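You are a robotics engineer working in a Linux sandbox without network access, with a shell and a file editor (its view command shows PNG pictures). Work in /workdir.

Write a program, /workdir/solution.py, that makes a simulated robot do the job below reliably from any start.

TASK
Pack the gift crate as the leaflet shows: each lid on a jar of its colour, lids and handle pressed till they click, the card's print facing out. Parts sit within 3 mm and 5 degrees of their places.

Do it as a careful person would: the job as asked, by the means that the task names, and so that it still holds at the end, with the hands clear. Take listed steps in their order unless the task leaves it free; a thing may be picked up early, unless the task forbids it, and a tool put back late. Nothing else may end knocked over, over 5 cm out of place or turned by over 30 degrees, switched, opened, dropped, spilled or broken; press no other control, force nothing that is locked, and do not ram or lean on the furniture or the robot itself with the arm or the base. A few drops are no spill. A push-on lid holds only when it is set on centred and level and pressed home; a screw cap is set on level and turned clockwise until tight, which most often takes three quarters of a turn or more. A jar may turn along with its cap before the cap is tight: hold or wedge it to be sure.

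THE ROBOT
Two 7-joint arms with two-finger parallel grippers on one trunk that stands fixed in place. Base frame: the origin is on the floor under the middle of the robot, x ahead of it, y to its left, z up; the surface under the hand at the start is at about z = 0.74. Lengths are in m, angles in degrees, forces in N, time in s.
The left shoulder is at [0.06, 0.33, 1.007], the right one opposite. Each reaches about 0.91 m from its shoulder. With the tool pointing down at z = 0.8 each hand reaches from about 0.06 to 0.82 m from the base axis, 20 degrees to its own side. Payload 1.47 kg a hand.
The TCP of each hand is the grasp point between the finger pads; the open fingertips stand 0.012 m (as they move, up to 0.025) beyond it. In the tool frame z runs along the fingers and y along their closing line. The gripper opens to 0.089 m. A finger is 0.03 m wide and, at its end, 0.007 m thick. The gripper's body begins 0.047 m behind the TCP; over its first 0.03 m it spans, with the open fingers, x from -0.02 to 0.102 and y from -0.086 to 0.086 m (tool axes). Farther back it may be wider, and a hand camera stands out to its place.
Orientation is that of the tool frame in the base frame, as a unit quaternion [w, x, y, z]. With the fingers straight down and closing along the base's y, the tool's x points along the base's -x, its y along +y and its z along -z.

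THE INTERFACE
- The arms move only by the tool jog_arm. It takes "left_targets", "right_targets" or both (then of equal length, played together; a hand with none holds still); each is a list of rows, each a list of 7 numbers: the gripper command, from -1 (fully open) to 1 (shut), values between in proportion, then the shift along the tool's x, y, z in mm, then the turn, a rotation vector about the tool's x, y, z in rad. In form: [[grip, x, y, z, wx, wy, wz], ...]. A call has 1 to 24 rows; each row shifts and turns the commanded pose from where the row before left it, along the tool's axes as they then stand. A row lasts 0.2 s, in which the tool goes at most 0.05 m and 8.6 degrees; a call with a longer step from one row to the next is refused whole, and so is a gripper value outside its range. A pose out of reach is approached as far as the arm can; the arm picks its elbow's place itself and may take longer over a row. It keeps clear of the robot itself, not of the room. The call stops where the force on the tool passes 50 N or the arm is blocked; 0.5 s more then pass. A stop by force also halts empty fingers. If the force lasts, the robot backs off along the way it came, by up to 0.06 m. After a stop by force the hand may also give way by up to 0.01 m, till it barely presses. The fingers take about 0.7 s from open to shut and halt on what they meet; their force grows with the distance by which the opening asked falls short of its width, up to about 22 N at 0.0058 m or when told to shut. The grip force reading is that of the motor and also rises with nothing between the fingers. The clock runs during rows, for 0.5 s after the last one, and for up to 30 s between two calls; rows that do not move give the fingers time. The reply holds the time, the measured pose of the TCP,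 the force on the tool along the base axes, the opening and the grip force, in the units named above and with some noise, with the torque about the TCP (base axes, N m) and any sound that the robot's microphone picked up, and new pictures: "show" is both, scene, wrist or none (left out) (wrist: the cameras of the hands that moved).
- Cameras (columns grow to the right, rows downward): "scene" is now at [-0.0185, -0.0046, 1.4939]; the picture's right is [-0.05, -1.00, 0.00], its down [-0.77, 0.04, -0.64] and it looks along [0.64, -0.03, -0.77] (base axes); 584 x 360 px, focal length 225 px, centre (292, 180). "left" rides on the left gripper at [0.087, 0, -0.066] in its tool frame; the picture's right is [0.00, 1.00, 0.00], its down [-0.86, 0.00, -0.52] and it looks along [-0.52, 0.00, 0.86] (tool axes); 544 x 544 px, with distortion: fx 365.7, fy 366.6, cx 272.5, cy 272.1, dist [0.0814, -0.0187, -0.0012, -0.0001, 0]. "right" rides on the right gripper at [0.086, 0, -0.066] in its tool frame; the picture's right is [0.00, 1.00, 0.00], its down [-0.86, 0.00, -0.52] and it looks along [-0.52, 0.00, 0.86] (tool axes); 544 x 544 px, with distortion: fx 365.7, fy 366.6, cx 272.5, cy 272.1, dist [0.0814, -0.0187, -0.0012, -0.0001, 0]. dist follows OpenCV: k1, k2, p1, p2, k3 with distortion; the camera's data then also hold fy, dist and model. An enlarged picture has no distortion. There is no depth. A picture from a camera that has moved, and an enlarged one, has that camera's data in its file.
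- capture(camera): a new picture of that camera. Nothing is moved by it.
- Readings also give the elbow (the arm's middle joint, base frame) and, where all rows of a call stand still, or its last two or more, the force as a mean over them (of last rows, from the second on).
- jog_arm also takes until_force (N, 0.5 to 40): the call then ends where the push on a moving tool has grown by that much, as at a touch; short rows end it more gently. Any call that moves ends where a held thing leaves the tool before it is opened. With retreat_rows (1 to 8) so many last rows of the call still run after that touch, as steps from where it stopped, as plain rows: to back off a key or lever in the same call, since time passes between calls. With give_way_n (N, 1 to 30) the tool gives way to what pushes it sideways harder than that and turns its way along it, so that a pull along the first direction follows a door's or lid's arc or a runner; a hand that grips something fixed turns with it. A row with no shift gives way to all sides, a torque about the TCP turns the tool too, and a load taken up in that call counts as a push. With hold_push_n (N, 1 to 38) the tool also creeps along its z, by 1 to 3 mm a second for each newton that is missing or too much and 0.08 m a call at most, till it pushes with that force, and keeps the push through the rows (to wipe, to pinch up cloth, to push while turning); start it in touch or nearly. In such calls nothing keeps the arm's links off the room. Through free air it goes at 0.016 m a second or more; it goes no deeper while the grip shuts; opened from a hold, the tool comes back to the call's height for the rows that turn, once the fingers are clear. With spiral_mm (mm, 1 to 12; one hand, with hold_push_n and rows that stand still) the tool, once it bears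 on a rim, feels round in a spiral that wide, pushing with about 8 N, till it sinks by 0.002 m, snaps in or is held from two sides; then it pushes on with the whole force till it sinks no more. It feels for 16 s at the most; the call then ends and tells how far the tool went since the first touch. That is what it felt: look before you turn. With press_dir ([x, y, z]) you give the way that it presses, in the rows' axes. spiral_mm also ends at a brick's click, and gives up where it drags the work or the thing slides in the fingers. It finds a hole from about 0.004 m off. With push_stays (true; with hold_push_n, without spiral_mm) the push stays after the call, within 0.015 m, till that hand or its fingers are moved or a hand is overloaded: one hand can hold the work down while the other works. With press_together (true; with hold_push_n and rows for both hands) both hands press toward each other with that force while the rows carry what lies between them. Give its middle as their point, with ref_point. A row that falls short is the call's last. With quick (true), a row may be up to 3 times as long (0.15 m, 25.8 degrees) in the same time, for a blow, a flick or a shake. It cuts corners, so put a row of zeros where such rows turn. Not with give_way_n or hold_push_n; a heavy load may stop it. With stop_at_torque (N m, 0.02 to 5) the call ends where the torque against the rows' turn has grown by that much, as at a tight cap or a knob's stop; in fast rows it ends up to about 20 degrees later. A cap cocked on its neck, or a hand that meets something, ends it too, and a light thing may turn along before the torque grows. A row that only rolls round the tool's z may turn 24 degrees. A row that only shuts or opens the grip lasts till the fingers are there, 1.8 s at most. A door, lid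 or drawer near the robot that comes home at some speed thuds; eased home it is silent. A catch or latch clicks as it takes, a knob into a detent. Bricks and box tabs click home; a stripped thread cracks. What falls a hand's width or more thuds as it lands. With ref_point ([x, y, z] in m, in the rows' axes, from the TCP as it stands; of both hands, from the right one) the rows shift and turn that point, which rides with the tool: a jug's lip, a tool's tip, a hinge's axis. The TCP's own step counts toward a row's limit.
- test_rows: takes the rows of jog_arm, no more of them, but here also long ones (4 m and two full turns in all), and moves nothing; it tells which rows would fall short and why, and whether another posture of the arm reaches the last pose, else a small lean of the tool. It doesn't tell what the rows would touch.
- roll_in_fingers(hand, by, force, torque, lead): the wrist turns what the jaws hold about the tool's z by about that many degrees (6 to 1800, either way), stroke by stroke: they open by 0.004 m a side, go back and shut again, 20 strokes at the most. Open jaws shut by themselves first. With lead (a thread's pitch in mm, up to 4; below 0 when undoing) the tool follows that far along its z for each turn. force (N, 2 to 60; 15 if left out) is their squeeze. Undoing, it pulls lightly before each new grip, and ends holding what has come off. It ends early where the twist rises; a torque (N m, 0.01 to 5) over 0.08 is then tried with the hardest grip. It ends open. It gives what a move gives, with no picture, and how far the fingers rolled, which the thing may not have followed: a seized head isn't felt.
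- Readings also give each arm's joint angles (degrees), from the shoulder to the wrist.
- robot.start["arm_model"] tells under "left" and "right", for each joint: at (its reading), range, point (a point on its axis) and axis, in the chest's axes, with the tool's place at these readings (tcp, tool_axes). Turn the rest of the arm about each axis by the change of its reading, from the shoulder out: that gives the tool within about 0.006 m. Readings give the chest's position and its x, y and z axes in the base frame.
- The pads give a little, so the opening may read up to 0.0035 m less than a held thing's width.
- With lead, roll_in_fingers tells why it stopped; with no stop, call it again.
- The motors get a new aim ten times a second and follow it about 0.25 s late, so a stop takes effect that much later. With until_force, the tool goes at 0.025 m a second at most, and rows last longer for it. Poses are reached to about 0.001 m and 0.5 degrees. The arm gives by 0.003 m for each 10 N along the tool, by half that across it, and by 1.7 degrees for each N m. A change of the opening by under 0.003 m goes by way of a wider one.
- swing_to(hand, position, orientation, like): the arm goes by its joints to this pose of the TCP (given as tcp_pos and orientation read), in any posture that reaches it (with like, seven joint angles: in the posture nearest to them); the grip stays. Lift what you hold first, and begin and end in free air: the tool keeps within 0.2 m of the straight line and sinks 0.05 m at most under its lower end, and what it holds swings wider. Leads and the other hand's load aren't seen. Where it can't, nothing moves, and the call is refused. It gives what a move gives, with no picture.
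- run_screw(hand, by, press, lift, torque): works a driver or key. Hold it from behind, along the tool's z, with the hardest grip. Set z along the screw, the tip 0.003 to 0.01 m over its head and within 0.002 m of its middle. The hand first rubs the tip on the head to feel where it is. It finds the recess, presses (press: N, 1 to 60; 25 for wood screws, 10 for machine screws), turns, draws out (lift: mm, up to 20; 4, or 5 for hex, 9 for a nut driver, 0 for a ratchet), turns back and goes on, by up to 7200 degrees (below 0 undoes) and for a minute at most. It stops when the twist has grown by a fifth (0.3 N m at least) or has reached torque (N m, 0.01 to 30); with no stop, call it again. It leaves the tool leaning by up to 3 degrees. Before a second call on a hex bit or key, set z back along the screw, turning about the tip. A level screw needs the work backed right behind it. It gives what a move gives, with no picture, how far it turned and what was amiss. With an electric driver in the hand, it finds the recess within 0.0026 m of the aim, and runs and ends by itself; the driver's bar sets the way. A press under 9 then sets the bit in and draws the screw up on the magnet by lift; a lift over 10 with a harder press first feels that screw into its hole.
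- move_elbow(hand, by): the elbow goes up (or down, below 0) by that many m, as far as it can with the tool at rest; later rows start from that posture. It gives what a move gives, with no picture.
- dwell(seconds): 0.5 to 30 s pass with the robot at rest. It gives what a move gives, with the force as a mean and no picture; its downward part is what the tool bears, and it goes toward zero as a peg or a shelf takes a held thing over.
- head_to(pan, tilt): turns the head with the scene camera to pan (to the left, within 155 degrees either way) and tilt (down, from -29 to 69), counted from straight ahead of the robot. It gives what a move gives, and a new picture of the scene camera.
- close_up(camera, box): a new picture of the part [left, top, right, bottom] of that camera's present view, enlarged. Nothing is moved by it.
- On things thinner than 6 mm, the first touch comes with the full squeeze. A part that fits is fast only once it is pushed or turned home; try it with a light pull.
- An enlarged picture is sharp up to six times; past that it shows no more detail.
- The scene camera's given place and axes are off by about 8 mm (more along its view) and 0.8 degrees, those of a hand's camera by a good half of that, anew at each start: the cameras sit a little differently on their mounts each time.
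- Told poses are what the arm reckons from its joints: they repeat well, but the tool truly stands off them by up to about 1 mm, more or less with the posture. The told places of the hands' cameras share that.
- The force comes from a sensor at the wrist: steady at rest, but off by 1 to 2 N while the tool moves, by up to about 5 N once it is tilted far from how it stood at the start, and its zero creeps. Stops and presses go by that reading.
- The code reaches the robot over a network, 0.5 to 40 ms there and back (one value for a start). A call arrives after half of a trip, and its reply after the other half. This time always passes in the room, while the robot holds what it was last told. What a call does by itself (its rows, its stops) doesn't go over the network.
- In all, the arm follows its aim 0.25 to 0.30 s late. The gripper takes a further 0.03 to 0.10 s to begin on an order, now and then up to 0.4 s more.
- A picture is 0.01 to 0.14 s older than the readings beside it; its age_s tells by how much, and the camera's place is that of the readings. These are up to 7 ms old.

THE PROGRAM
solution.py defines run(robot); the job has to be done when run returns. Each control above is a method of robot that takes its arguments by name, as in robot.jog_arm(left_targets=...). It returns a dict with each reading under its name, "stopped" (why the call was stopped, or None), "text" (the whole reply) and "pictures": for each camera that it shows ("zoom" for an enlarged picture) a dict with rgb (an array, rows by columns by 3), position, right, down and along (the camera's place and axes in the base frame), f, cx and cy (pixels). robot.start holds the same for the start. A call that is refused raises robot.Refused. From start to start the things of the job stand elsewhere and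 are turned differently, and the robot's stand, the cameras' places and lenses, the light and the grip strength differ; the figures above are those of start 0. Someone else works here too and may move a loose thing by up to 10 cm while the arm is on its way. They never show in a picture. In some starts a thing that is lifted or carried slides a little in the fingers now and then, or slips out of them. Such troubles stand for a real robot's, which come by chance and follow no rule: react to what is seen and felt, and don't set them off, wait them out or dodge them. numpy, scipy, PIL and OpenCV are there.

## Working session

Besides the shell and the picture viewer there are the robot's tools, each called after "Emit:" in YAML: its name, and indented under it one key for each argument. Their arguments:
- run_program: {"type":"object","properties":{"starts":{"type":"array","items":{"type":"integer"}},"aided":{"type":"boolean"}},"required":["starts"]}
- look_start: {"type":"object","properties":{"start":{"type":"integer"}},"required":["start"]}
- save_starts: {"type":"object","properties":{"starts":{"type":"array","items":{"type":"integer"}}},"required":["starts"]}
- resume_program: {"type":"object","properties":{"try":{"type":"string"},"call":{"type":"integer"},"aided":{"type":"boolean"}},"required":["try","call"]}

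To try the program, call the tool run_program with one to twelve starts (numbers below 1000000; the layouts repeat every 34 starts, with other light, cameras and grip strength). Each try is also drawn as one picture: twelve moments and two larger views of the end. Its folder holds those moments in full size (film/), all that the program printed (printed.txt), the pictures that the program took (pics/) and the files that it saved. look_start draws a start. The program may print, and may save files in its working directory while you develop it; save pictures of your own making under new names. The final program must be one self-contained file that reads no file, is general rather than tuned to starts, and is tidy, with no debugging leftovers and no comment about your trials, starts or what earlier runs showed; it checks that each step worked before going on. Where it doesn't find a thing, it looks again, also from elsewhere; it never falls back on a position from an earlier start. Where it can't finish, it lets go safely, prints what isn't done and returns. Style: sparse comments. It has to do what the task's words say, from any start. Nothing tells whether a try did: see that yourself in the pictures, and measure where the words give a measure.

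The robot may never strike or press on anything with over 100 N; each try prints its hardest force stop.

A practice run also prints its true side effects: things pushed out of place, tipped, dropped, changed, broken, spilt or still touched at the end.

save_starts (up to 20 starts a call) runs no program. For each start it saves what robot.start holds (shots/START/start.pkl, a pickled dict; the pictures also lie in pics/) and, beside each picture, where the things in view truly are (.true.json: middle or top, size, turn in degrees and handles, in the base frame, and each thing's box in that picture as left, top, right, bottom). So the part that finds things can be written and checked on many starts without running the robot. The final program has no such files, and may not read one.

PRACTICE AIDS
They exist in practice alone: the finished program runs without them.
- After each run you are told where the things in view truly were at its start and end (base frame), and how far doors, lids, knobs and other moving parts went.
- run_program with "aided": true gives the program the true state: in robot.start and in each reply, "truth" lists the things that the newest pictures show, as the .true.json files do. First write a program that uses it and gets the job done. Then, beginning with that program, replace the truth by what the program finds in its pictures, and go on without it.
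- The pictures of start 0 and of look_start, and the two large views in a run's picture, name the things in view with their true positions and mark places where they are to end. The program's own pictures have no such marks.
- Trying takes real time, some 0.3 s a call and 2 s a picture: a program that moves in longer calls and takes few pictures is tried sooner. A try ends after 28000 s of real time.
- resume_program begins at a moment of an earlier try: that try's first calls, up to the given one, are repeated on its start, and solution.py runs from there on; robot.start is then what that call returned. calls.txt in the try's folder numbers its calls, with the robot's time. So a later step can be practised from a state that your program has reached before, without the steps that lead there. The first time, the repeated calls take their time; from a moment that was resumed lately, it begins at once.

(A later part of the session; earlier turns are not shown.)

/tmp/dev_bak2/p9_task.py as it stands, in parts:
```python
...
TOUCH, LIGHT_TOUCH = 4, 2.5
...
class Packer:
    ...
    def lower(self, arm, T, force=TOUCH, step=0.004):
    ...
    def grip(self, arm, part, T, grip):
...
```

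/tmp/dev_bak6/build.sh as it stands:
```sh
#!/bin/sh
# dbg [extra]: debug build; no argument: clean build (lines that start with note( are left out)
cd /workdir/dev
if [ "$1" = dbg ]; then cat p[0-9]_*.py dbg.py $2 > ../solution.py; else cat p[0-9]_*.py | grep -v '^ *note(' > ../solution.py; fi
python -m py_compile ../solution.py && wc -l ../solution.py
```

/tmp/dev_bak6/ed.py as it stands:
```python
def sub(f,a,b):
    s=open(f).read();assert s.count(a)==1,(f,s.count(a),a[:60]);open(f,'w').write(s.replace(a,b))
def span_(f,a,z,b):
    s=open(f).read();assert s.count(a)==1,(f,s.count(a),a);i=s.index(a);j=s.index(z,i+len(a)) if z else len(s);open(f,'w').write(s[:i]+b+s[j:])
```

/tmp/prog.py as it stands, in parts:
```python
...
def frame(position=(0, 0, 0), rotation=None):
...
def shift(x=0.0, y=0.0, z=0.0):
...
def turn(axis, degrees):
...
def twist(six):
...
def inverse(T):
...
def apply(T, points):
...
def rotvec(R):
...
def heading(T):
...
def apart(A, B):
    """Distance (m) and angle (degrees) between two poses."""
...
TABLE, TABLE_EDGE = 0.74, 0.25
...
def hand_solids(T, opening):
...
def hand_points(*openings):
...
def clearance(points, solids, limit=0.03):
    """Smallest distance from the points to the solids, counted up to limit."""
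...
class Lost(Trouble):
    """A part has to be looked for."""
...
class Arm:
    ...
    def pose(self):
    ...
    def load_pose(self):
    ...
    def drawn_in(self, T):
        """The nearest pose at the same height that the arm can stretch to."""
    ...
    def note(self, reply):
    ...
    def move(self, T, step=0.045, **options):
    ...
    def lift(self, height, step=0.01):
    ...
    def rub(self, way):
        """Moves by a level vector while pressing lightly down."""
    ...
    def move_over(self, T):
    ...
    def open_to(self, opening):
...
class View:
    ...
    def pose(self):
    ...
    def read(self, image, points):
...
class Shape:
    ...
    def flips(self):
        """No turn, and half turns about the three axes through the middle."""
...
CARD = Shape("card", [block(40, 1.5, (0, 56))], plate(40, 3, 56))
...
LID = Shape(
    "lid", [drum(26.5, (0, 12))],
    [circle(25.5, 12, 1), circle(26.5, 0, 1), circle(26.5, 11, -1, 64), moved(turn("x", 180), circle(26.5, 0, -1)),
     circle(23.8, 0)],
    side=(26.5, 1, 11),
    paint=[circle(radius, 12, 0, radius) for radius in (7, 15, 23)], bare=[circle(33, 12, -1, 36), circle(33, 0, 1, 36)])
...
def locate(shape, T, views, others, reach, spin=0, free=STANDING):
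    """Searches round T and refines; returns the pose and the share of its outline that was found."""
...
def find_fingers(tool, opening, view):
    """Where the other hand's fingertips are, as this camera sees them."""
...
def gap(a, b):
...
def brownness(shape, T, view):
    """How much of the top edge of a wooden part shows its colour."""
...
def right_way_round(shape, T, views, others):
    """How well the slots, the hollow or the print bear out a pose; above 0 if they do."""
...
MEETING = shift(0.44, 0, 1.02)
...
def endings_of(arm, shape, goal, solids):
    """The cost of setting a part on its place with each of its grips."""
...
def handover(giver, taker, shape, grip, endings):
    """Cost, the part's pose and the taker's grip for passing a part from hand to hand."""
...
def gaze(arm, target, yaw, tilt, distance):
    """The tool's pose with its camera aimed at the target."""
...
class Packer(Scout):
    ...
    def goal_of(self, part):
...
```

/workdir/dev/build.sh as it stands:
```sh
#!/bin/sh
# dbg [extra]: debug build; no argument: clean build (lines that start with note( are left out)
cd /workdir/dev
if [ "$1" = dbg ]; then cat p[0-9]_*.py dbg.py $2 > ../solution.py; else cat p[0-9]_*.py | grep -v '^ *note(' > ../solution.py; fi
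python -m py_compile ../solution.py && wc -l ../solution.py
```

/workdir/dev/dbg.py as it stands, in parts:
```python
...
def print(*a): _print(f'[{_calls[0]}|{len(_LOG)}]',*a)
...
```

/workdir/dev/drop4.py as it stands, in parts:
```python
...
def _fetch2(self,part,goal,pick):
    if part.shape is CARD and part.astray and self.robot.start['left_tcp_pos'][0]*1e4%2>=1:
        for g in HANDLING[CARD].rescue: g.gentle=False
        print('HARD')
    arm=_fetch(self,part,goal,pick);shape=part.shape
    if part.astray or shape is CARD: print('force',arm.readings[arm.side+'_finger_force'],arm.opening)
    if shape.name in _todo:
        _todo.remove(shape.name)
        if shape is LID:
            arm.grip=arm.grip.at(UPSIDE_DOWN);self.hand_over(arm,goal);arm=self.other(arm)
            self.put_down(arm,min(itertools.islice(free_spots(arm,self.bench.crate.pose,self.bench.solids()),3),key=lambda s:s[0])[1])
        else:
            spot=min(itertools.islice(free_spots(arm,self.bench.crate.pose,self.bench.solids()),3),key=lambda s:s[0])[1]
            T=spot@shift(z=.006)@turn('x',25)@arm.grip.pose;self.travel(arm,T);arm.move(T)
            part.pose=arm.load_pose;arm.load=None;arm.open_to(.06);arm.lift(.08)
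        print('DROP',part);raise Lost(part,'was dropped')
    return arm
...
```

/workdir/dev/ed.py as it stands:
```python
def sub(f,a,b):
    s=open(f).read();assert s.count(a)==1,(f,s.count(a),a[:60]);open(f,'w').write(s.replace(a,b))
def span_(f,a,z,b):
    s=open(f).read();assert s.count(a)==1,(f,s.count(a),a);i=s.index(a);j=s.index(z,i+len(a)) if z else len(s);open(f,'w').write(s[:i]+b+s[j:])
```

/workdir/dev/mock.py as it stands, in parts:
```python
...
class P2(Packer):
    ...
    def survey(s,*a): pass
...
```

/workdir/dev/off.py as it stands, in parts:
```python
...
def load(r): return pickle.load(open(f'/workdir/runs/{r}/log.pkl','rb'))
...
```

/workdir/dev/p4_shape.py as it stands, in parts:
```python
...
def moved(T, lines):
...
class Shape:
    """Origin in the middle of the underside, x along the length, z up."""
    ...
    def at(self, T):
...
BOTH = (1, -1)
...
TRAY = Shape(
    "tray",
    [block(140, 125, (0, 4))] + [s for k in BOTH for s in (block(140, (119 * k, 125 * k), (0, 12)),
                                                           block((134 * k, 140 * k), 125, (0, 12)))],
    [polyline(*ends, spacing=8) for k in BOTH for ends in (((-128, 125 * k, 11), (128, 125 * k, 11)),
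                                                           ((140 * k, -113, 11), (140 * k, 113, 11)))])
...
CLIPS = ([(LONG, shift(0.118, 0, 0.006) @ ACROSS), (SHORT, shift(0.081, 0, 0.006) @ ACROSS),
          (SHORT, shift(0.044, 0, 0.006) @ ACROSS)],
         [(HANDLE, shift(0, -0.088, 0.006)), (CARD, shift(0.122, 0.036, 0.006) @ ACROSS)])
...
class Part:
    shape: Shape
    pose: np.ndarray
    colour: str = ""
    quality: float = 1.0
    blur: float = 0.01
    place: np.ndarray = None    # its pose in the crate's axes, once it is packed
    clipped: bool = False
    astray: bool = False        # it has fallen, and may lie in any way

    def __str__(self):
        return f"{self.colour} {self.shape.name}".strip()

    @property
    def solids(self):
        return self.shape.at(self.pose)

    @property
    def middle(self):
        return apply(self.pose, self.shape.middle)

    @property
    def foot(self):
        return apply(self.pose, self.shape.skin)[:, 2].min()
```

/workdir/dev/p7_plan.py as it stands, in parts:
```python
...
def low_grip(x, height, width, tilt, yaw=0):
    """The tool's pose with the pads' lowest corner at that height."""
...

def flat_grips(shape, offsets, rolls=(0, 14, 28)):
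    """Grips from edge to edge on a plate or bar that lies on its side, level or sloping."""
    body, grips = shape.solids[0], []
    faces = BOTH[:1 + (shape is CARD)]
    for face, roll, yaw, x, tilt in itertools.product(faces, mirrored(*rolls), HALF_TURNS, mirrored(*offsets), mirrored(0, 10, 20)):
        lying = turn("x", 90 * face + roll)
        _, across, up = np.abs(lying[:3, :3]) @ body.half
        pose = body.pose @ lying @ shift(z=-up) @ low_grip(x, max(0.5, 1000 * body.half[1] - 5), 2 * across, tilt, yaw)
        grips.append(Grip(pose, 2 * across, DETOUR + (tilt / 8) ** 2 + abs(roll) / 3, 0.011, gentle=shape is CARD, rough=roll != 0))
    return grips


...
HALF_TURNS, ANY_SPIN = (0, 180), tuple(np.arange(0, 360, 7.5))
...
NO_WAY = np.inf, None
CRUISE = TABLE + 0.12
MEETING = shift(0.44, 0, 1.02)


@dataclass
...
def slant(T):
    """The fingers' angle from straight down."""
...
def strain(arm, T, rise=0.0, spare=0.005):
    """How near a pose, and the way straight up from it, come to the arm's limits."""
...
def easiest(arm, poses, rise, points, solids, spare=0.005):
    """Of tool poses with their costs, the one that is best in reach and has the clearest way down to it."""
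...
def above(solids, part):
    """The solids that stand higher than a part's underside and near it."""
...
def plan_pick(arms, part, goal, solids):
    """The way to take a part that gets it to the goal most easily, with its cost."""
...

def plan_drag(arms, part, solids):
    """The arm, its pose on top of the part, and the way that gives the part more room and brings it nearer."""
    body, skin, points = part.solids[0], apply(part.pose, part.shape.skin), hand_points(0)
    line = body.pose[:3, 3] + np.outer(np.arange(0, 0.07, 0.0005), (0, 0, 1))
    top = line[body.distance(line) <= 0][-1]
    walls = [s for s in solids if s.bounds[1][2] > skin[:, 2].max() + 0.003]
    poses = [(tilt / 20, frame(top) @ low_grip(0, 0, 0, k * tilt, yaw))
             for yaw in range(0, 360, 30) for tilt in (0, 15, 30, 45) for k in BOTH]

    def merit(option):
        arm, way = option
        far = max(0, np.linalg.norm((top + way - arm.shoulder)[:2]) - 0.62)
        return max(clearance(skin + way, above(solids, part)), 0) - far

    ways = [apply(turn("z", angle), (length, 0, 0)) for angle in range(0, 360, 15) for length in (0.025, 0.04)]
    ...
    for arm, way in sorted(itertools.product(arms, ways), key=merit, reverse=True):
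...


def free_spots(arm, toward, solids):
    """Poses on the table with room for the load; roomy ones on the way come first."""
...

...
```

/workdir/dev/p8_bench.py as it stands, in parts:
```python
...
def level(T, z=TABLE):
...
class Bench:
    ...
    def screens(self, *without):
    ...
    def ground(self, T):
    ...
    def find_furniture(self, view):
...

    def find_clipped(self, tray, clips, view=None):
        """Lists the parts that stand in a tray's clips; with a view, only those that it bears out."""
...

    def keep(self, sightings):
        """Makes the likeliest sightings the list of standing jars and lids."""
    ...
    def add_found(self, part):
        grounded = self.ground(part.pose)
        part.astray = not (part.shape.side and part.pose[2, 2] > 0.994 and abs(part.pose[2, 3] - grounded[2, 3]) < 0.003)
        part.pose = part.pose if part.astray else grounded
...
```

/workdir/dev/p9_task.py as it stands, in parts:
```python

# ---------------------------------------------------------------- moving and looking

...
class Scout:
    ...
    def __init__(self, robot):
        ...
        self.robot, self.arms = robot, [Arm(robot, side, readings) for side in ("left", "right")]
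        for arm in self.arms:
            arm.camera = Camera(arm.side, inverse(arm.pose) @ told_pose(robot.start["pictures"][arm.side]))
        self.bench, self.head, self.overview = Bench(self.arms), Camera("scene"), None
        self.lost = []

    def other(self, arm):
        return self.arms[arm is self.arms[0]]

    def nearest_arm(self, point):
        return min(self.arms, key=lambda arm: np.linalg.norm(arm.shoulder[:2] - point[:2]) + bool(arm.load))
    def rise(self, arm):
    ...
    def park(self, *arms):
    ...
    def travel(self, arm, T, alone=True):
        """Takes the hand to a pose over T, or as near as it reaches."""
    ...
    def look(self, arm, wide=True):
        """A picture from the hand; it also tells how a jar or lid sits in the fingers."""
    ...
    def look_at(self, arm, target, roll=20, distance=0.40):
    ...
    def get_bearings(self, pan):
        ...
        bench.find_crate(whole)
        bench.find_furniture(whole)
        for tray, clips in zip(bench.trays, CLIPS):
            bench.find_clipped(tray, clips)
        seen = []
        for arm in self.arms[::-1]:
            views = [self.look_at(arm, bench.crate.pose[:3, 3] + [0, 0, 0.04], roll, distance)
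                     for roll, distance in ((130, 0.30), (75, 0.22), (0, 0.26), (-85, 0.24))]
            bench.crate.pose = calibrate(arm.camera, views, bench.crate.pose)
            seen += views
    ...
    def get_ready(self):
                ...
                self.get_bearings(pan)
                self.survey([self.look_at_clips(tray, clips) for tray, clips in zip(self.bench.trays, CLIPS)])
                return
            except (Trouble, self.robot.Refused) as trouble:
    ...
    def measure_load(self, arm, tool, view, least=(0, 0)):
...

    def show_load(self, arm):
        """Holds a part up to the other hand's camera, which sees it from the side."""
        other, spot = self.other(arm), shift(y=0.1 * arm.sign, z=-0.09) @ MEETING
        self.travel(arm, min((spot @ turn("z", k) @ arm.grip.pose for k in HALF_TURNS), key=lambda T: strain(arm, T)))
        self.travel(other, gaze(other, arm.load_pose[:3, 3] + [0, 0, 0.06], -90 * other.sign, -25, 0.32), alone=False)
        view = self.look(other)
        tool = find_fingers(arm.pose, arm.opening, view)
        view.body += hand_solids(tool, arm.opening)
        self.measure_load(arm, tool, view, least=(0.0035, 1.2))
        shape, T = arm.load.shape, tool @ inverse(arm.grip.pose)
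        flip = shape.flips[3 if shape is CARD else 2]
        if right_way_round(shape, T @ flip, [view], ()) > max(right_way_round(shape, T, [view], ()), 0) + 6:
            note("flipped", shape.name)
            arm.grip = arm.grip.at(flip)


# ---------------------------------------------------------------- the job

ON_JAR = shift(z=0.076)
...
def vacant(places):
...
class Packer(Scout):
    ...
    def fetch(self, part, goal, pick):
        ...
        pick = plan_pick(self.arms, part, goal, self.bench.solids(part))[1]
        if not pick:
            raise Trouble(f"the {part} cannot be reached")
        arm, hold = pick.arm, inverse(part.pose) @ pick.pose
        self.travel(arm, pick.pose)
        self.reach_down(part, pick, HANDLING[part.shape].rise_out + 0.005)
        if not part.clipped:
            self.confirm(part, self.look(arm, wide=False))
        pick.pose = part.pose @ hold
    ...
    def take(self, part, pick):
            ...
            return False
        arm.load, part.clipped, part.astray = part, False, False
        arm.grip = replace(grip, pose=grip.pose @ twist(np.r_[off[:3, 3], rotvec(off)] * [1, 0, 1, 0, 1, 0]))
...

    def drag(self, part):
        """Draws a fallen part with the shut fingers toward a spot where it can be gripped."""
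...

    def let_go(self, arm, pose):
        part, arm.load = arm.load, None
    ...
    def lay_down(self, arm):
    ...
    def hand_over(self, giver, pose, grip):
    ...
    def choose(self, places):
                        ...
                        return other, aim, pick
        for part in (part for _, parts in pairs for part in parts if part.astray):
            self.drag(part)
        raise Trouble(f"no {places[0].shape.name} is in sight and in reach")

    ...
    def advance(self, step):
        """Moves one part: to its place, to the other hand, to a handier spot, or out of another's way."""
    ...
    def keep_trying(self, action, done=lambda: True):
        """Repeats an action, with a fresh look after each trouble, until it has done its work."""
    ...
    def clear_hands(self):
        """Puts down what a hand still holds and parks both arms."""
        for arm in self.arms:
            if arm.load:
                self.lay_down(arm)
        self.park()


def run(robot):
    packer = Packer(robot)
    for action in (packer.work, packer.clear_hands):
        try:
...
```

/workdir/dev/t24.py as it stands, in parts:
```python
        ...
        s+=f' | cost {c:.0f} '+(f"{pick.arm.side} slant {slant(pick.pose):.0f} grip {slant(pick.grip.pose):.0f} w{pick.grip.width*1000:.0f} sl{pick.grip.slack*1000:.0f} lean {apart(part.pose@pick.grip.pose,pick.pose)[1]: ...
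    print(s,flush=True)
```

View /workdir/pics/m.png

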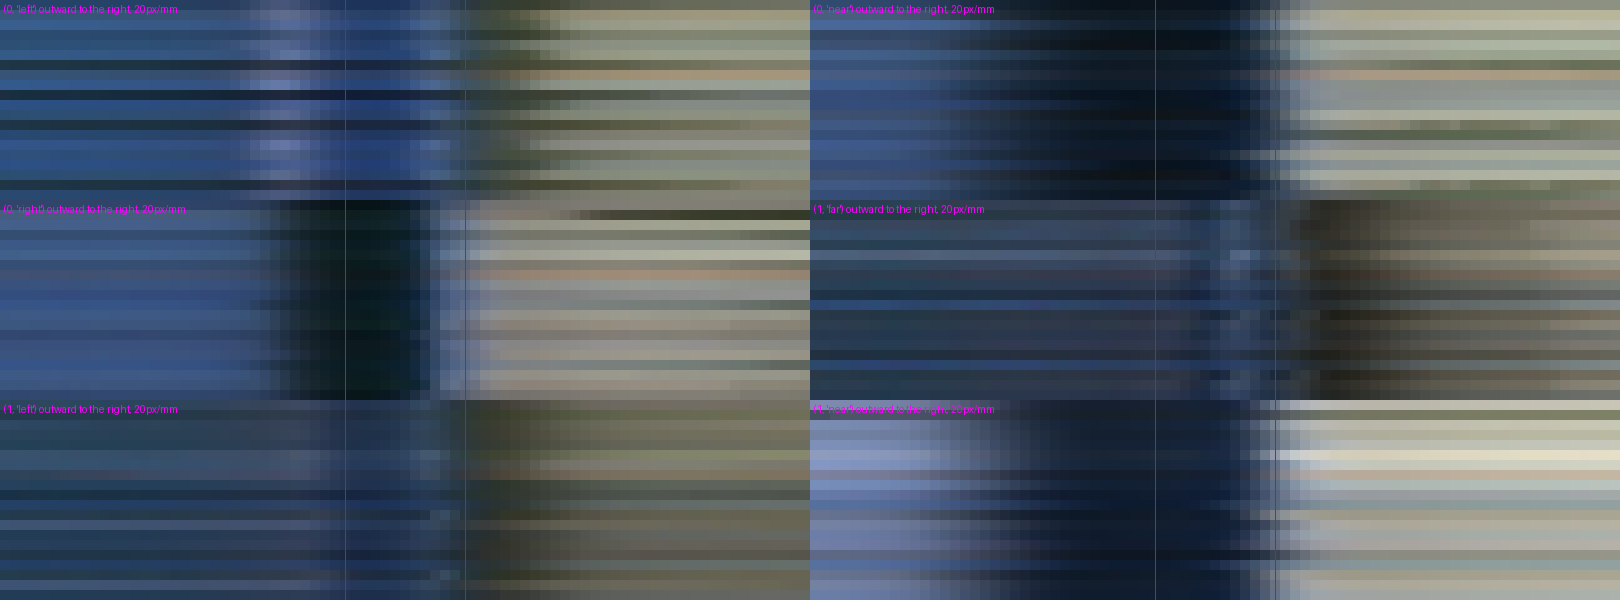

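```bash
cd /workdir/dev; cat > _e.py <<'E'
from ed import *
# tray model, clips
sub('p4_shape.py','(119 * k, 125 * k)','(121.5 * k, 125 * k)')
sub('p4_shape.py','(134 * k, 140 * k)','(136.5 * k, 140 * k)')
sub('p4_shape.py','''    clipped: bool = False
''','''    tray: "Part" = None         # the tray in whose clip it stands
''')
span_('p8_bench.py','    def find_clipped(','    def keep(','''    def fill_clips(self):
        """Lists the parts that belong in the trays' clips."""
        self.parts = [Part(shape, tray.pose @ T, tray=tray) for tray, clips in zip(self.trays, CLIPS) for shape, T in clips]

    def move_tray(self, tray, pose):
        for part in self.parts:
            if part.tray is tray:
                part.pose = pose @ inverse(tray.pose) @ part.pose
        tray.pose = pose

    def follow_tray(self, tray, view, spin):
        """Measures a tray with the parts in its clips, and forgets those that are not there."""
        clipped = [p for p in self.parts if p.tray is tray]
        solids = [s.at(inverse(tray.pose)) for p in clipped for s in p.solids]
        lines = [moved(inverse(tray.pose) @ p.pose, np.vstack(p.shape.lines)) for p in clipped]
        shape = Shape("full tray", TRAY.solids + solids, TRAY.lines + lines)
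        self.move_tray(tray, locate(shape, tray.pose, [view], self.screens(*clipped), 0.03, spin)[0])
        self.parts = [p for p in self.parts if p not in clipped or brownness(p.shape, p.pose, view) > 0.2]

''')
sub('p8_bench.py','''        grounded = self.ground(part.pose)
''','''        sunk = max(self.ground(frame(point))[2, 3] - point[2] for point in apply(part.pose, part.shape.skin[::3]))
        part.pose, grounded = shift(z=max(0, sunk)) @ part.pose, self.ground(part.pose)
''')
sub('p9_task.py','''        for tray, clips in zip(bench.trays, CLIPS):
            bench.find_clipped(tray, clips)
''','''        bench.fill_clips()
''')
sub('p9_task.py','''        bench.find_furniture(whole)

    def look_at_clips(self, tray, clips):
        view = self.look_at(self.nearest_arm(tray.pose[:3, 3]), apply(tray.pose, (0.07, 0, 0)))
        self.bench.find_clipped(tray, clips, view)
        return view
''','''        bench.find_furniture(whole)
        bench.fill_clips()

    def look_at_tray(self, tray, spin=2):
        view = self.look_at(self.nearest_arm(tray.pose[:3, 3]), apply(tray.pose, (0.07, 0, 0)))
        self.bench.follow_tray(tray, view, spin)
        return view
''')
sub('p9_task.py','''                self.survey([self.look_at_clips(tray, clips) for tray, clips in zip(self.bench.trays, CLIPS)])
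''','''                self.survey([self.look_at_tray(tray) for tray in self.bench.trays])
                self.homes = {tray: tray.pose for tray in self.bench.trays}
''')
sub('p9_task.py','''        self.lost = []
''','''        self.lost, self.homes = [], {}
''')
sub('p9_task.py','if not part.clipped:','if not part.tray:')
sub('p9_task.py','arm.load, part.clipped, part.astray = part, False, False','arm.load, part.tray, part.astray = part, None, False')
span_('p9_task.py','    def drag(self, part):','    def let_go(','''    def slide_tray(self, tray, pose):
        """Pinches a tray's rim and slides it over the table; returns whether there was a way to."""
        arm, T = plan_slide(self.arms, tray, pose, self.bench)[1] or (None, None)
        if arm:
            note("slide", T[:3, 3] * 1000, (pose - tray.pose)[:2, 3] * 1000, slant(T))
            self.travel(arm, T)
            arm.open_to(RIM_OPENING)
            arm.move_over(T)
            if not arm.lower(T):
                arm.open_to(0)
                arm.move(shift(z=0.001) @ pose @ inverse(tray.pose) @ T, step=0.005, until_force=12)
                self.bench.move_tray(tray, level(arm.pose @ inverse(T) @ tray.pose))
                arm.open_to(RIM_OPENING)
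            arm.lift(0.03)
            self.rise(arm)
            self.look_at_tray(tray)
        return bool(arm)

    def bring_nearer(self, part, goal):
        """Moves a fallen part that cannot be gripped: with the tray if it is far off, else with the shut fingers."""
        tray = min(self.bench.trays, key=lambda tray: gap(tray, part))
        beside = clearance(apply(part.pose, part.shape.skin), tray.solids, 0.05) < 0.05
        if beside and farness(self.arms, part) > 0.68 and apart(tray.pose, self.homes[tray])[0] < 0.04:
            if any(self.slide_tray(tray, tray.pose @ shift(-pull)) for pull in (0.08, 0.05)):
                raise Lost(part, "had to be drawn nearer with the tray")
        if shove := plan_shove(self.arms, part, goal, self.bench.solids(part)):
            arm, T, way, on_top = shove
            note("shove", part, T[:3, 3] * 1000, way * 1000, slant(T), on_top)
            arm.open_to(0)
            self.travel(arm, T)
            arm.move_over(T)
            if not arm.lower(shift(z=0.006) @ T):
                arm.lower(shift(z=-0.004 * on_top) @ T, LIGHT_TOUCH, 0.001)
                arm.rub(way) if on_top else arm.move(frame(way) @ arm.pose, step=0.004, until_force=6)
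            arm.lift(0.03)
            self.rise(arm)
            if beside:
                self.look_at_tray(tray, spin=12)
            part.pose = frame(way) @ part.pose
            raise Lost(part, "had to be pushed free")

''')
sub('p9_task.py','''        for part in (part for _, parts in pairs for part in parts if part.astray):
            self.drag(part)
''','''        for goal, part in ((goal, part) for goal, parts in pairs for part in parts if part.astray):
            self.bring_nearer(part, goal)
''')
sub('p9_task.py','''        """Puts down what a hand still holds and parks both arms."""
        for arm in self.arms:
            if arm.load:
                self.lay_down(arm)
        self.park()
''','''        for arm in self.arms:
            if arm.load:
                self.lay_down(arm)

    def put_trays_back(self):
        for tray, home in list(self.homes.items()) * 2:
            if np.greater(apart(tray.pose, home), (0.02, 10)).any():
                self.slide_tray(tray, home)
''')
sub('p9_task.py','(packer.work, packer.clear_hands):','(packer.work, packer.clear_hands, packer.put_trays_back, packer.park):')
span_('p7_plan.py','def plan_drag(','def free_spots(','''def farness(arms, part):
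    return min(np.linalg.norm((part.middle - arm.shoulder)[:2]) for arm in arms)


def sweeping(arms, poses, motion, points, still, riding):
    """Cost, arm and pose from which a hand can make a level motion, clear of things that stand still and that ride along."""
    back = inverse(motion)
    swept = [s.at(T) for T in (back, twist(0.5 * np.r_[back[:3, 3], rotvec(back)])) for s in still]
    best = NO_WAY
    for arm in arms:
        cost, T = easiest(arm, [(cost + strain(arm, motion @ T), T) for cost, T in poses], 0.01, points, still + swept + riding)
        best = min(best, (cost, (arm, T)), key=lambda option: option[0])
    return best


def plan_slide(arms, tray, pose, bench):
    riders = [tray] + [p for p in bench.parts if bench.ground(frame(p.middle))[2, 3] > TABLE]
    poses = [((tilt / 14) ** 2 + abs(x) / 100, tray.pose @ turn("z", side) @ shift(y=half) @ low_grip(x, 6, 0.004, tilt, yaw))
             for side, half in ((0, 0.1235), (90, 0.1385), (180, 0.1235))
             for x in mirrored(0, 50, 95) for tilt in mirrored(0, 10, 20) for yaw in HALF_TURNS]
    return sweeping(arms, poses, pose @ inverse(tray.pose), hand_points(RIM_OPENING, 0.004), bench.solids(*riders),
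                    [s for p in riders[1:] for s in p.solids] + tray.solids[len(TRAY.solids):])


def fingertips_at(points, way, tilts):
    """Poses of the shut fingers with their lowest corner on one of the points; they do not lean back from the way."""
    ahead = np.degrees(np.arctan2(way[1], way[0]))
    poses = [(i + tilt / 20, frame(point) @ low_grip(0, 0, 0, k * tilt, ahead + yaw))
             for i, point in enumerate(points) for yaw in range(0, 360, 90) for tilt in tilts for k in BOTH[:1 + (tilt > 0)]]
    return [(cost, T) for cost, T in poses if T[:3, 2] @ way < 1e-6]


def plan_shove(arms, part, goal, solids):
    """The arm, its pose behind a part (or else on top of it), the way that frees the part best, and whether it is on top."""
    skin, middle, near = apply(part.pose, part.shape.skin), part.solids[0].pose[:3, 3], above(solids, part)
    room, options = min(0, clearance(skin, near)), []
    for angle, length in itertools.product(range(0, 360, 90), (0.03, 0.06)):
        ahead = turn("z", heading(part.pose) + angle)[:3, 0]
        rear = skin[np.abs(np.cross(ahead, skin - middle)[:, 2]) < 0.012]
        rear = rear[rear @ ahead < (rear @ ahead).min() + 0.005]
        edge = np.r_[(middle + ahead * ((rear - middle) @ ahead).min())[:2], rear[:, 2].min() + 0.001]
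        behind = [edge - ahead * distance for distance in (0.012, 0.02, 0.028)]
        top = np.r_[middle[:2], skin[np.linalg.norm((skin - middle)[:, :2], axis=1) < 0.008][:, 2].max(initial=0)]
        for on_top, points in enumerate((behind, [top])):
            way = ahead * (length + 0.005 * (not on_top))
            effort, push = sweeping(arms, fingertips_at(points, way, (0, 15, 30, 45)), frame(way), hand_points(0),
                                    near, [] if on_top else part.solids)
            if push:
                after = replace(part, pose=frame(ahead * length) @ part.pose)
                blocked = any(clearance(skin + f * length * ahead, near) < room - 0.001 for f in (0.3, 0.6, 1))
                rest = np.inf if blocked else plan_pick(arms, after, goal, solids)[0]
                cost = min(rest, 300) + 100 * (blocked + on_top) + effort + 500 * max(0.6, farness(arms, after))
                options.append((cost, (*push, way, bool(on_top))))
                break
    return min(options, key=lambda option: option[0], default=NO_WAY)[1]


''')
sub('p7_plan.py','''MEETING = shift(0.44, 0, 1.02)
''','''MEETING = shift(0.44, 0, 1.02)
RIM_OPENING = 0.022
''')
sub('p7_plan.py','rolls=(0, 14, 28)','rolls=(0, 8, 16, 24, 32)')
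E
python _e.py; grep -n "clipped" mock.py; sed -n 1,80p mock.py
```

```text
# logic test without pictures: perception replaced by the truth
from lib import *
class Refused(Exception): pass
class Mock:
    Refused=Refused
    def __init__(s):
        s.T={'left':tool_pose((.41,.21,1.03),0),'right':tool_pose((.43,-.17,1.06),0)};s.w={'left':.0888,'right':.0888};s.n=0;s.pk=None
        pic=dict(right=[1,0,0],down=[0,1,0],along=[0,0,1],position=[0,0,0])
        s.start={**FR.start,**s.rd(),'chest position':[0,0,1.007],'pictures':{'left':pic,'right':pic}}
    def rd(s,**k):
        d={'stopped':None,'t':0,**k};s.n+=1
        for h in s.T:
            x,y,z,w=Rotation.from_matrix(s.T[h][:3,:3]).as_quat();d[h+'_orientation']=[w,x,y,z];d[h+'_tcp_pos']=s.T[h][:3,3].tolist();d[h+'_width']=s.w[h]
        return d
    def jog_arm(s,left_targets=None,right_targets=None,until_force=None):
        h='left' if left_targets else 'right';arm=s.pk.arms[h=='right'];rows=left_targets or right_targets;assert len(rows)<=24
        for r in rows:
            assert np.linalg.norm(r[1:4])<=50 and np.linalg.norm(r[4:])<np.radians(8.6),r
            s.T[h]=s.T[h]@twist([*np.divide(r[1:4],1000),*r[4:]]);s.w[h]=max((1-r[0])*.0444,s.hold.get(h,0) if r[0]>-1 else 0)
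            if until_force and arm.load:
                P=s.T[h]@inverse(arm.grip.pose);g=[p for st in s.pk.steps for p in st if not p.part and str(p)==str(arm.load) and np.linalg.norm((s.pk.bench.crate.pose@p.pose-P)[:2,3])<.004]
                z=(s.pk.bench.crate.pose@g[0].pose)[2,3] if g else TABLE
                if P[2,3]<z: s.T[h]=shift(z=z-P[2,3])@s.T[h];return s.rd(stopped='touch',heard='snap')
        return s.rd()
    def swing_to(s,hand,position,orientation,like):
        s.T[hand]=frame(position,Rotation.from_quat(orientation[1:]+orientation[:1]).as_matrix());return s.rd()
    hold={}
class P2(Packer):
    def look(s,arm,wide=True):
        if wide and not arm.load: arm.open_to(MAX_OPENING)
        return type('V',(),{'shows':lambda s,p:np.ones(len(p),bool)})()
    def get_bearings(s,pan): s.park()
    def survey(s,*a): pass
    def look_at_clips(s,*a): pass
    def look_again(s,lost): s.park()
    def confirm(s,*a): pass
    def measure_crate(s,*a): pass
    def measure_packed(s,place,v):
        if place.shape is LID and not getattr(s,'once',0): s.once=1;s.settle_in(place,shift(.003)@place.part.pose)
        return True
    def measure_load(s,*a,**k): pass
    def show_load(s,arm):
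        try: Packer.show_load(s,arm)
        except (AttributeError,TypeError):
            o=s.other(arm);print('  show: clearance',round(clearance(apply(o.pose,o.points),hand_solids(arm.pose,arm.opening),.2),3),np.round(o.posture(o.pose),2),np.round(arm.posture(arm.pose),2))
    def take(s,part,pick): s.robot.hold[pick.arm.side]=pick.grip.width;return Packer.take(s,part,pick)
    def put_down(s,arm,T): print('put down',arm.load,T[:2,3]);Packer.put_down(s,arm,T)
    def hand_over(s,arm,*a): print("hand over",arm.load);Packer.hand_over(s,arm,*a)
Bench.update=lambda s,v:None
def mock(s):
    P=true_parts(one(s));R=Mock();pk=P2(R);R.pk=pk;B=pk.bench
    for a in pk.arms:a.camera.mount=frame((.087,0,-.066),np.array([[0,1,0],[-.855,0,-.519],[-.519,0,.855]]).T)
    B.crate=P[0];B.trays=[Part(sh,p.pose) for sh,p in zip(TRAYS,[p for p in P if p.shape is TRAY])];B.furniture=[P[-1],Part(WALL,frame(P[-1].pose[:3,3]))];B.parts=[p for p in P[1:] if p.shape not in(TRAY,LEAFLET)]
    for sh,c in B.missing():
        xy=max(((x,y) for x in np.arange(.35,.6,.03) for y in np.arange(-.4,.3,.03)),key=lambda p:clearance(np.array([[*p,.75]]),B.solids(),.2));B.parts.append(Part(sh,shift(*xy,TABLE),c))
    return pk
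if __name__=='__main__':
  for s in map(int,sys.argv[1:]):
    pk=mock(s);t=time.time();pk.work();print(s,'calls',pk.robot.n,round(time.time()-t))
```

```bash
cd /workdir/dev; sed -i 's/def look_at_clips(s,\*a)/def look_at_tray(s,*a,**k)/' mock.py; cat > _e.py <<'E'
from ed import *
sub('t24.py',"""    print(s,flush=True)""","""        if not pick:
            t0=time.time();tray=min(B.trays,key=lambda t:gap(t,part));c,sl=plan_slide(pk.arms,tray,tray.pose@shift(-.08),B)
            s+=f'\\n     far {farness(pk.arms,part):.3f} slide {c:.1f} '+(f"{sl[0].side} {(apply(inverse(tray.pose),sl[1][:3,3])*1000).round()} {slant(sl[1]):.0f}" if c<np.inf else '')+f' {time.time()-t0:.0f}s'
            t0=time.time();sh=plan_shove(pk.arms,part,pk.goal_of(part),B.solids(part))
            s+=' | shove '+(f"{sh[0].side} {(sh[1][:3,3]*1000).round()} slant {slant(sh[1]):.0f} way {(sh[2]*1000).round()} top {sh[3]}" if sh else 'NONE')+f' {time.time()-t0:.0f}s'
    print(s,flush=True)""")
E
python _e.py; (timeout 560 python t24.py '02[0-4]_*' divider,card,handle 0 2 > /tmp/a0.txt 2>&1 &) ; timeout 560 python t24.py '02[0-4]_*' divider,card,handle 1 2 > /tmp/a1.txt 2>&1; sleep 5; cat /tmp/a0.txt /tmp/a1.txt
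```

```text
021_start15:16 short divider 0.87>0.83 [677. 311. 763.] tilt 93 hd 90 err 2/90 | cost inf NONE 1s
     far 0.618 slide 0.9 left [-139.    0.   31.] 0 0s | shove left [677. 237. 785.] slant 0 way [-0. 65.  0.] top False 17s
021_start15:34 short divider 0.92>0.93 [681. 310. 762.] tilt 90 hd 89 err 1/90 | cost inf NONE 0s
     far 0.621 slide 0.9 left [-138.    0.   31.] 0 0s | shove left [721. 309. 788.] slant 15 way [-35.   0.   0.] top False 2s
021_start43:18 short divider 0.92>0.94 [654. 232. 767.] tilt 0 hd -90 err 1/0 | cost 1 left slant 0 grip 0 w4 sl16 lean 180  0s
022_start70:14 long divider 0.49>0.63 [826. 176. 749.] tilt 95 hd 82 err 4/111 | cost inf NONE 1s
     far 0.781 slide 1.1 left [  0. 124.  31.] 0 0s | shove left [817. 177. 779.] slant 45 way [ -4. -30.   0.] top True 2s
022_start71:21 short divider 0.91>0.91 [725. 225. 755.] tilt 89 hd 88 err 1/90 | cost 26 left slant 3 grip 90 w40 sl11 lean 180  2s
022_start74:109 handle 0.95>0.95 [ 628. -362.  783.] tilt 90 hd -3 | cost 26 right slant 6 grip 90 w12 sl11 lean 0  4s
022_start75:15 long divider 0.76>0.76 [767. 229. 749.] tilt 107 hd -90 err 1/112 | cost inf NONE 1s
     far 0.714 slide 1.1 left [  0. 123.  31.] 0 0s | shove left [766. 115. 771.] slant 15 way [ 0. 65.  0.] top False 3s
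022_start76:25 short divider 0.92>0.93 [626. 272. 763.] tilt 27 hd -79 err 1/27 | cost 14 left slant 20 grip 0 w4 sl16 lean 180  1s
022_start81:24 short divider 0.87>0.87 [681. 211. 764.] tilt 10 hd -87 err 0/11 | cost inf NONE 2s
     far 0.632 slide 1.6 left [ 50. 123.  31.] 0 0s | shove left [678. 211. 813.] slant 30 way [-3. 60.  0.] top True 17s
023_start70:17 long divider 0.84>0.84 [789. 205. 762.] tilt 65 hd -76 err 0/64 | cost 78 left slant 10 grip 74 w40 sl11 lean 0 ROUGH 1s
023_start70:24 long divider 0.85>0.85 [789. 212. 761.] tilt 65 hd -76 err 1/64 | cost 78 left slant 10 grip 74 w40 sl11 lean 0 ROUGH 1s
023_start70:42 card 0.90>0.88 [ 786. -361.  776.] tilt 19 hd -90 err 5/18 | cost 10 right slant 12 grip 0 w3 sl16 lean 7  0s
023_start71:28 card 0.81>0.64 [ 711. -270.  752.] tilt 78 hd -91 err 5/69 | cost inf NONE 0s
     far 0.654 slide 0.9 right [-139.    0.   31.] 0 0s | shove right [ 701. -322.  776.] slant 45 way [ 1. 65.  0.] top False 2s
023_start71:34 card 0.77>0.75 [ 710. -271.  756.] tilt 70 hd -90 err 2/69 | cost 36 right slant 21 grip 90 w56 sl11 lean 0  1s
021_start15:22 short divider 0.92>0.92 [655. 320. 766.] tilt 179 hd -90 err 2/0 | cost 25 left slant 1 grip 180 w4 sl16 lean 180  2s
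021_start15:86 short divider 0.84>0.84 [ 388. -318.  742.] tilt 89 hd -89 err 0/90 | cost 23 right slant 1 grip 90 w40 sl11 lean 0  9s
021_start43:77 card 0.96>0.96 [ 732. -313.  775.] tilt 0 hd -90 err 1/0 | cost 5 right slant 0 grip 0 w3 sl16 lean 0  0s
022_start70:25 long divider 0.83>0.82 [826. 176. 752.] tilt 106 hd 82 err 1/111 | cost inf NONE 1s
     far 0.781 slide 1.1 left [  0. 124.  31.] 0 0s | shove left [838. 288. 773.] slant 30 way [ -9. -64.   0.] top False 3s
022_start74:17 short divider 0.89>0.89 [663. 224. 762.] tilt 93 hd 85 err 2/90 | cost inf NONE 1s
     far 0.612 slide 1.4 left [-139.   -0.   31.] 0 0s | shove left [655. 143. 784.] slant 0 way [ 6. 65.  0.] top False 9s
022_start74:118 card 0.92>0.93 [ 692. -251.  747.] tilt 91 hd 5 err 2/90 | cost inf NONE 1s
     far 0.636 slide 0.9 right [-139.    0.   31.] 0 0s | shove right [ 756. -244.  775.] slant 30 way [-65.  -6.   0.] top False 2s
022_start76:14 long divider 0.94>0.94 [717. 258. 764.] tilt 0 hd -90 err 1/0 | cost 25 left slant 30 grip 30 w4 sl16 lean 0  5s
022_start81:15 long divider 0.92>0.92 [728. 202. 766.] tilt 0 hd 90 err 1/0 | cost 1 left slant 0 grip 0 w4 sl16 lean 0  0s
023_start70:14 long divider 0.87>0.87 [796. 182. 762.] tilt 92 hd -76 err 0/90 | cost inf NONE 1s
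     far 0.751 slide 1.1 left [  0. 123.  31.] 0 0s | shove left [813.  78. 788.] slant 45 way [-16.  63.   0.] top False 4s
023_start70:20 long divider 0.87>0.87 [790. 209. 762.] tilt 64 hd -76 err 0/64 | cost 78 left slant 11 grip 74 w40 sl11 lean 0 ROUGH 1s
023_start70:27 long divider 0.91>0.89 [790. 217. 762.] tilt 78 hd -75 err 0/75 | cost 26 left slant 12 grip 90 w40 sl11 lean 0  2s
023_start71:14 long divider 0.92>0.92 [744. 213. 765.] tilt 0 hd -89 err 1/0 | cost 1 left slant 0 grip 0 w4 sl16 lean 180  0s
023_start71:31 card 0.57>0.59 [ 722. -271.  770.] tilt 151 hd -115 err 19/69
023_start71:37 card 0.59>0.56 [ 732. -256.  750.] tilt 96 hd -90 err 27/68
023_start71:43 card 0.59>0.57 [ 730. -274.  753.] tilt 108 hd -90 err 18/68
023_start71:49 card 0.82>0.72 [ 714. -272.  752.] tilt 77 hd -92 err 4/68 | cost 30 right slant 13 grip 90 w56 sl11 lean 0  1s
023_start71:55 card 0.58>0.88 [ 715. -275.  757.] tilt 67 hd -92 err 2/67 | cost 82 right slant 18 grip 82 w56 sl11 lean 0 ROUGH 0s
023_start74:14 long divider 0.95>0.95 [715. 226. 765.] tilt 0 hd -90 err 1/0 | cost 30 left slant 0 grip 0 w4 sl16 lean 180  11s
023_start74:27 card 0.93>0.95 [ 715. -299.  773.] tilt 0 hd -91 err 2/0 | cost 3 right slant 0 grip 0 w3 sl16 lean 0  0s
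023_start75:19 long divider 0.77>0.77 [759. 231. 751.] tilt 116 hd -90 err 1/115 | cost 96 left slant 48 grip 180 w4 sl8 lean 180  1s
023_start75:27 long divider 0.78>0.78 [746. 242. 751.] tilt 116 hd -89 err 1/115 | cost inf NONE 1s
     far 0.691 slide 1.1 left [  0. 124.  31.] 0 0s | shove left [742. 242. 783.] slant 30 way [-1. 60.  0.] top True 6s
023_start75:35 long divider 0.74>0.75 [743. 271. 751.] tilt 117 hd -86 err 1/116 | cost 95 left slant 47 grip 180 w4 sl8 lean 180  1s
023_start75:62 card 0.95>0.94 [ 733. -296.  775.] tilt 0 hd -90 err 1/0 | cost 3 right slant 0 grip 0 w3 sl16 lean 0  0s
024_start6:31 card 0.83>0.00 [-185. -109.  844.] tilt 63 hd -13 err 535/90
```

```bash
cd /workdir/dev; cat > _e.py <<'E'
from ed import *
span_('p9_task.py','    def show_load(','# ------','''    def show_load(self, arm):
        """Holds a part up to the other hand's camera, which sees it from the side; a card shows its print."""
        other, shape = self.other(arm), arm.load.shape
        spot = shift(y=0.1 * arm.sign, z=-0.09) @ MEETING @ turn("z", 90 - 90 * arm.sign)
        poses = {k: spot @ turn("z", k) @ arm.grip.pose for k in HALF_TURNS}
        self.travel(arm, poses[min(poses, key=lambda k: strain(arm, poses[k]) + k * (shape is CARD))])
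        self.travel(other, gaze(other, arm.load_pose[:3, 3] + [0, 0, 0.06], -90 * other.sign, -25, 0.32), alone=False)
        view = self.look(other)
        tool = find_fingers(arm.pose, arm.opening, view)
        view.body += hand_solids(tool, arm.opening)
        self.measure_load(arm, tool, view, least=(0.0035, 1.2))
        merits = [right_way_round(shape, tool @ inverse(arm.grip.pose) @ flip, [view], ()) + flip[2, 2] for flip in shape.flips]
        if max(merits) > max(merits[0], 0) + 6:
            note("flipped", shape.name, np.array(merits))
            arm.grip = arm.grip.at(shape.flips[np.argmax(merits)])


''')
sub('drop4.py',"self.hand_over(arm,goal);arm=self.other(arm)","self.hand_over(arm,*handover(arm,self.other(arm),LID,arm.grip,endings_of(self.other(arm),LID,goal,self.bench.solids()))[1]);arm=self.other(arm)")
s=open('drop4.py').read().replace("min(itertools.islice(free_spots(arm,self.bench.crate.pose,self.bench.solids()),3),key=lambda s:s[0])[1]","free_spots(arm,self.bench.crate.pose,self.bench.solids())[0]");open('drop4.py','w').write(s)
E
python _e.py; cat > drop5.py <<'E'


# ---- dev only: short job (dividers, card) with forced drops over their own spots
DROPS={'long divider':1,'short divider':1,'card':1}
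_fetch=Packer.fetch;_rng=[]
def _fetch2(self,part,goal,pick):
    if not _rng: _rng.append(np.random.default_rng(int(abs(self.robot.start['left_tcp_pos'][0])*1e5)+SEED))
    rng=_rng[0];z0=part.pose[2,3]
    arm=_fetch(self,part,goal,pick);shape=part.shape
    if DROPS.get(shape.name):
        DROPS[shape.name]-=1
        T=shift(rng.uniform(-.004,.014),rng.uniform(-.01,.01),-rng.uniform(0,.05))@arm.aim@turn('x',rng.uniform(-3,3))
        arm.move(arm.drawn_in(T))
        at=arm.load_pose;arm.load=None;arm.open_to(arm.grip.approach);self.robot.dwell(seconds=1.5);arm.open_to(0);part.pose=at
        print('DROP',part,at[:3,3].round(3));raise Lost(part,'was dropped')
    return arm
Packer.fetch=_fetch2
_ls=leaflet_steps
def leaflet_steps():
    s=_ls();return [s[0],s[1],s[5]]
def _work(self):
    self.get_ready()
    for step in self.steps:
        for _ in step:
            left=len(vacant(step))
            try: self.keep_trying(lambda: self.advance(step), lambda: len(vacant(step))<left)
            except Trouble as t: print('FAILED',step[0],t);self.clear_hands();break
Packer.work=_work
SEED=0
E
sed -i 's/SEED=0/SEED=0/' drop5.py; ./build.sh dbg drop4.py
```

```text
2358 ../solution.py
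```

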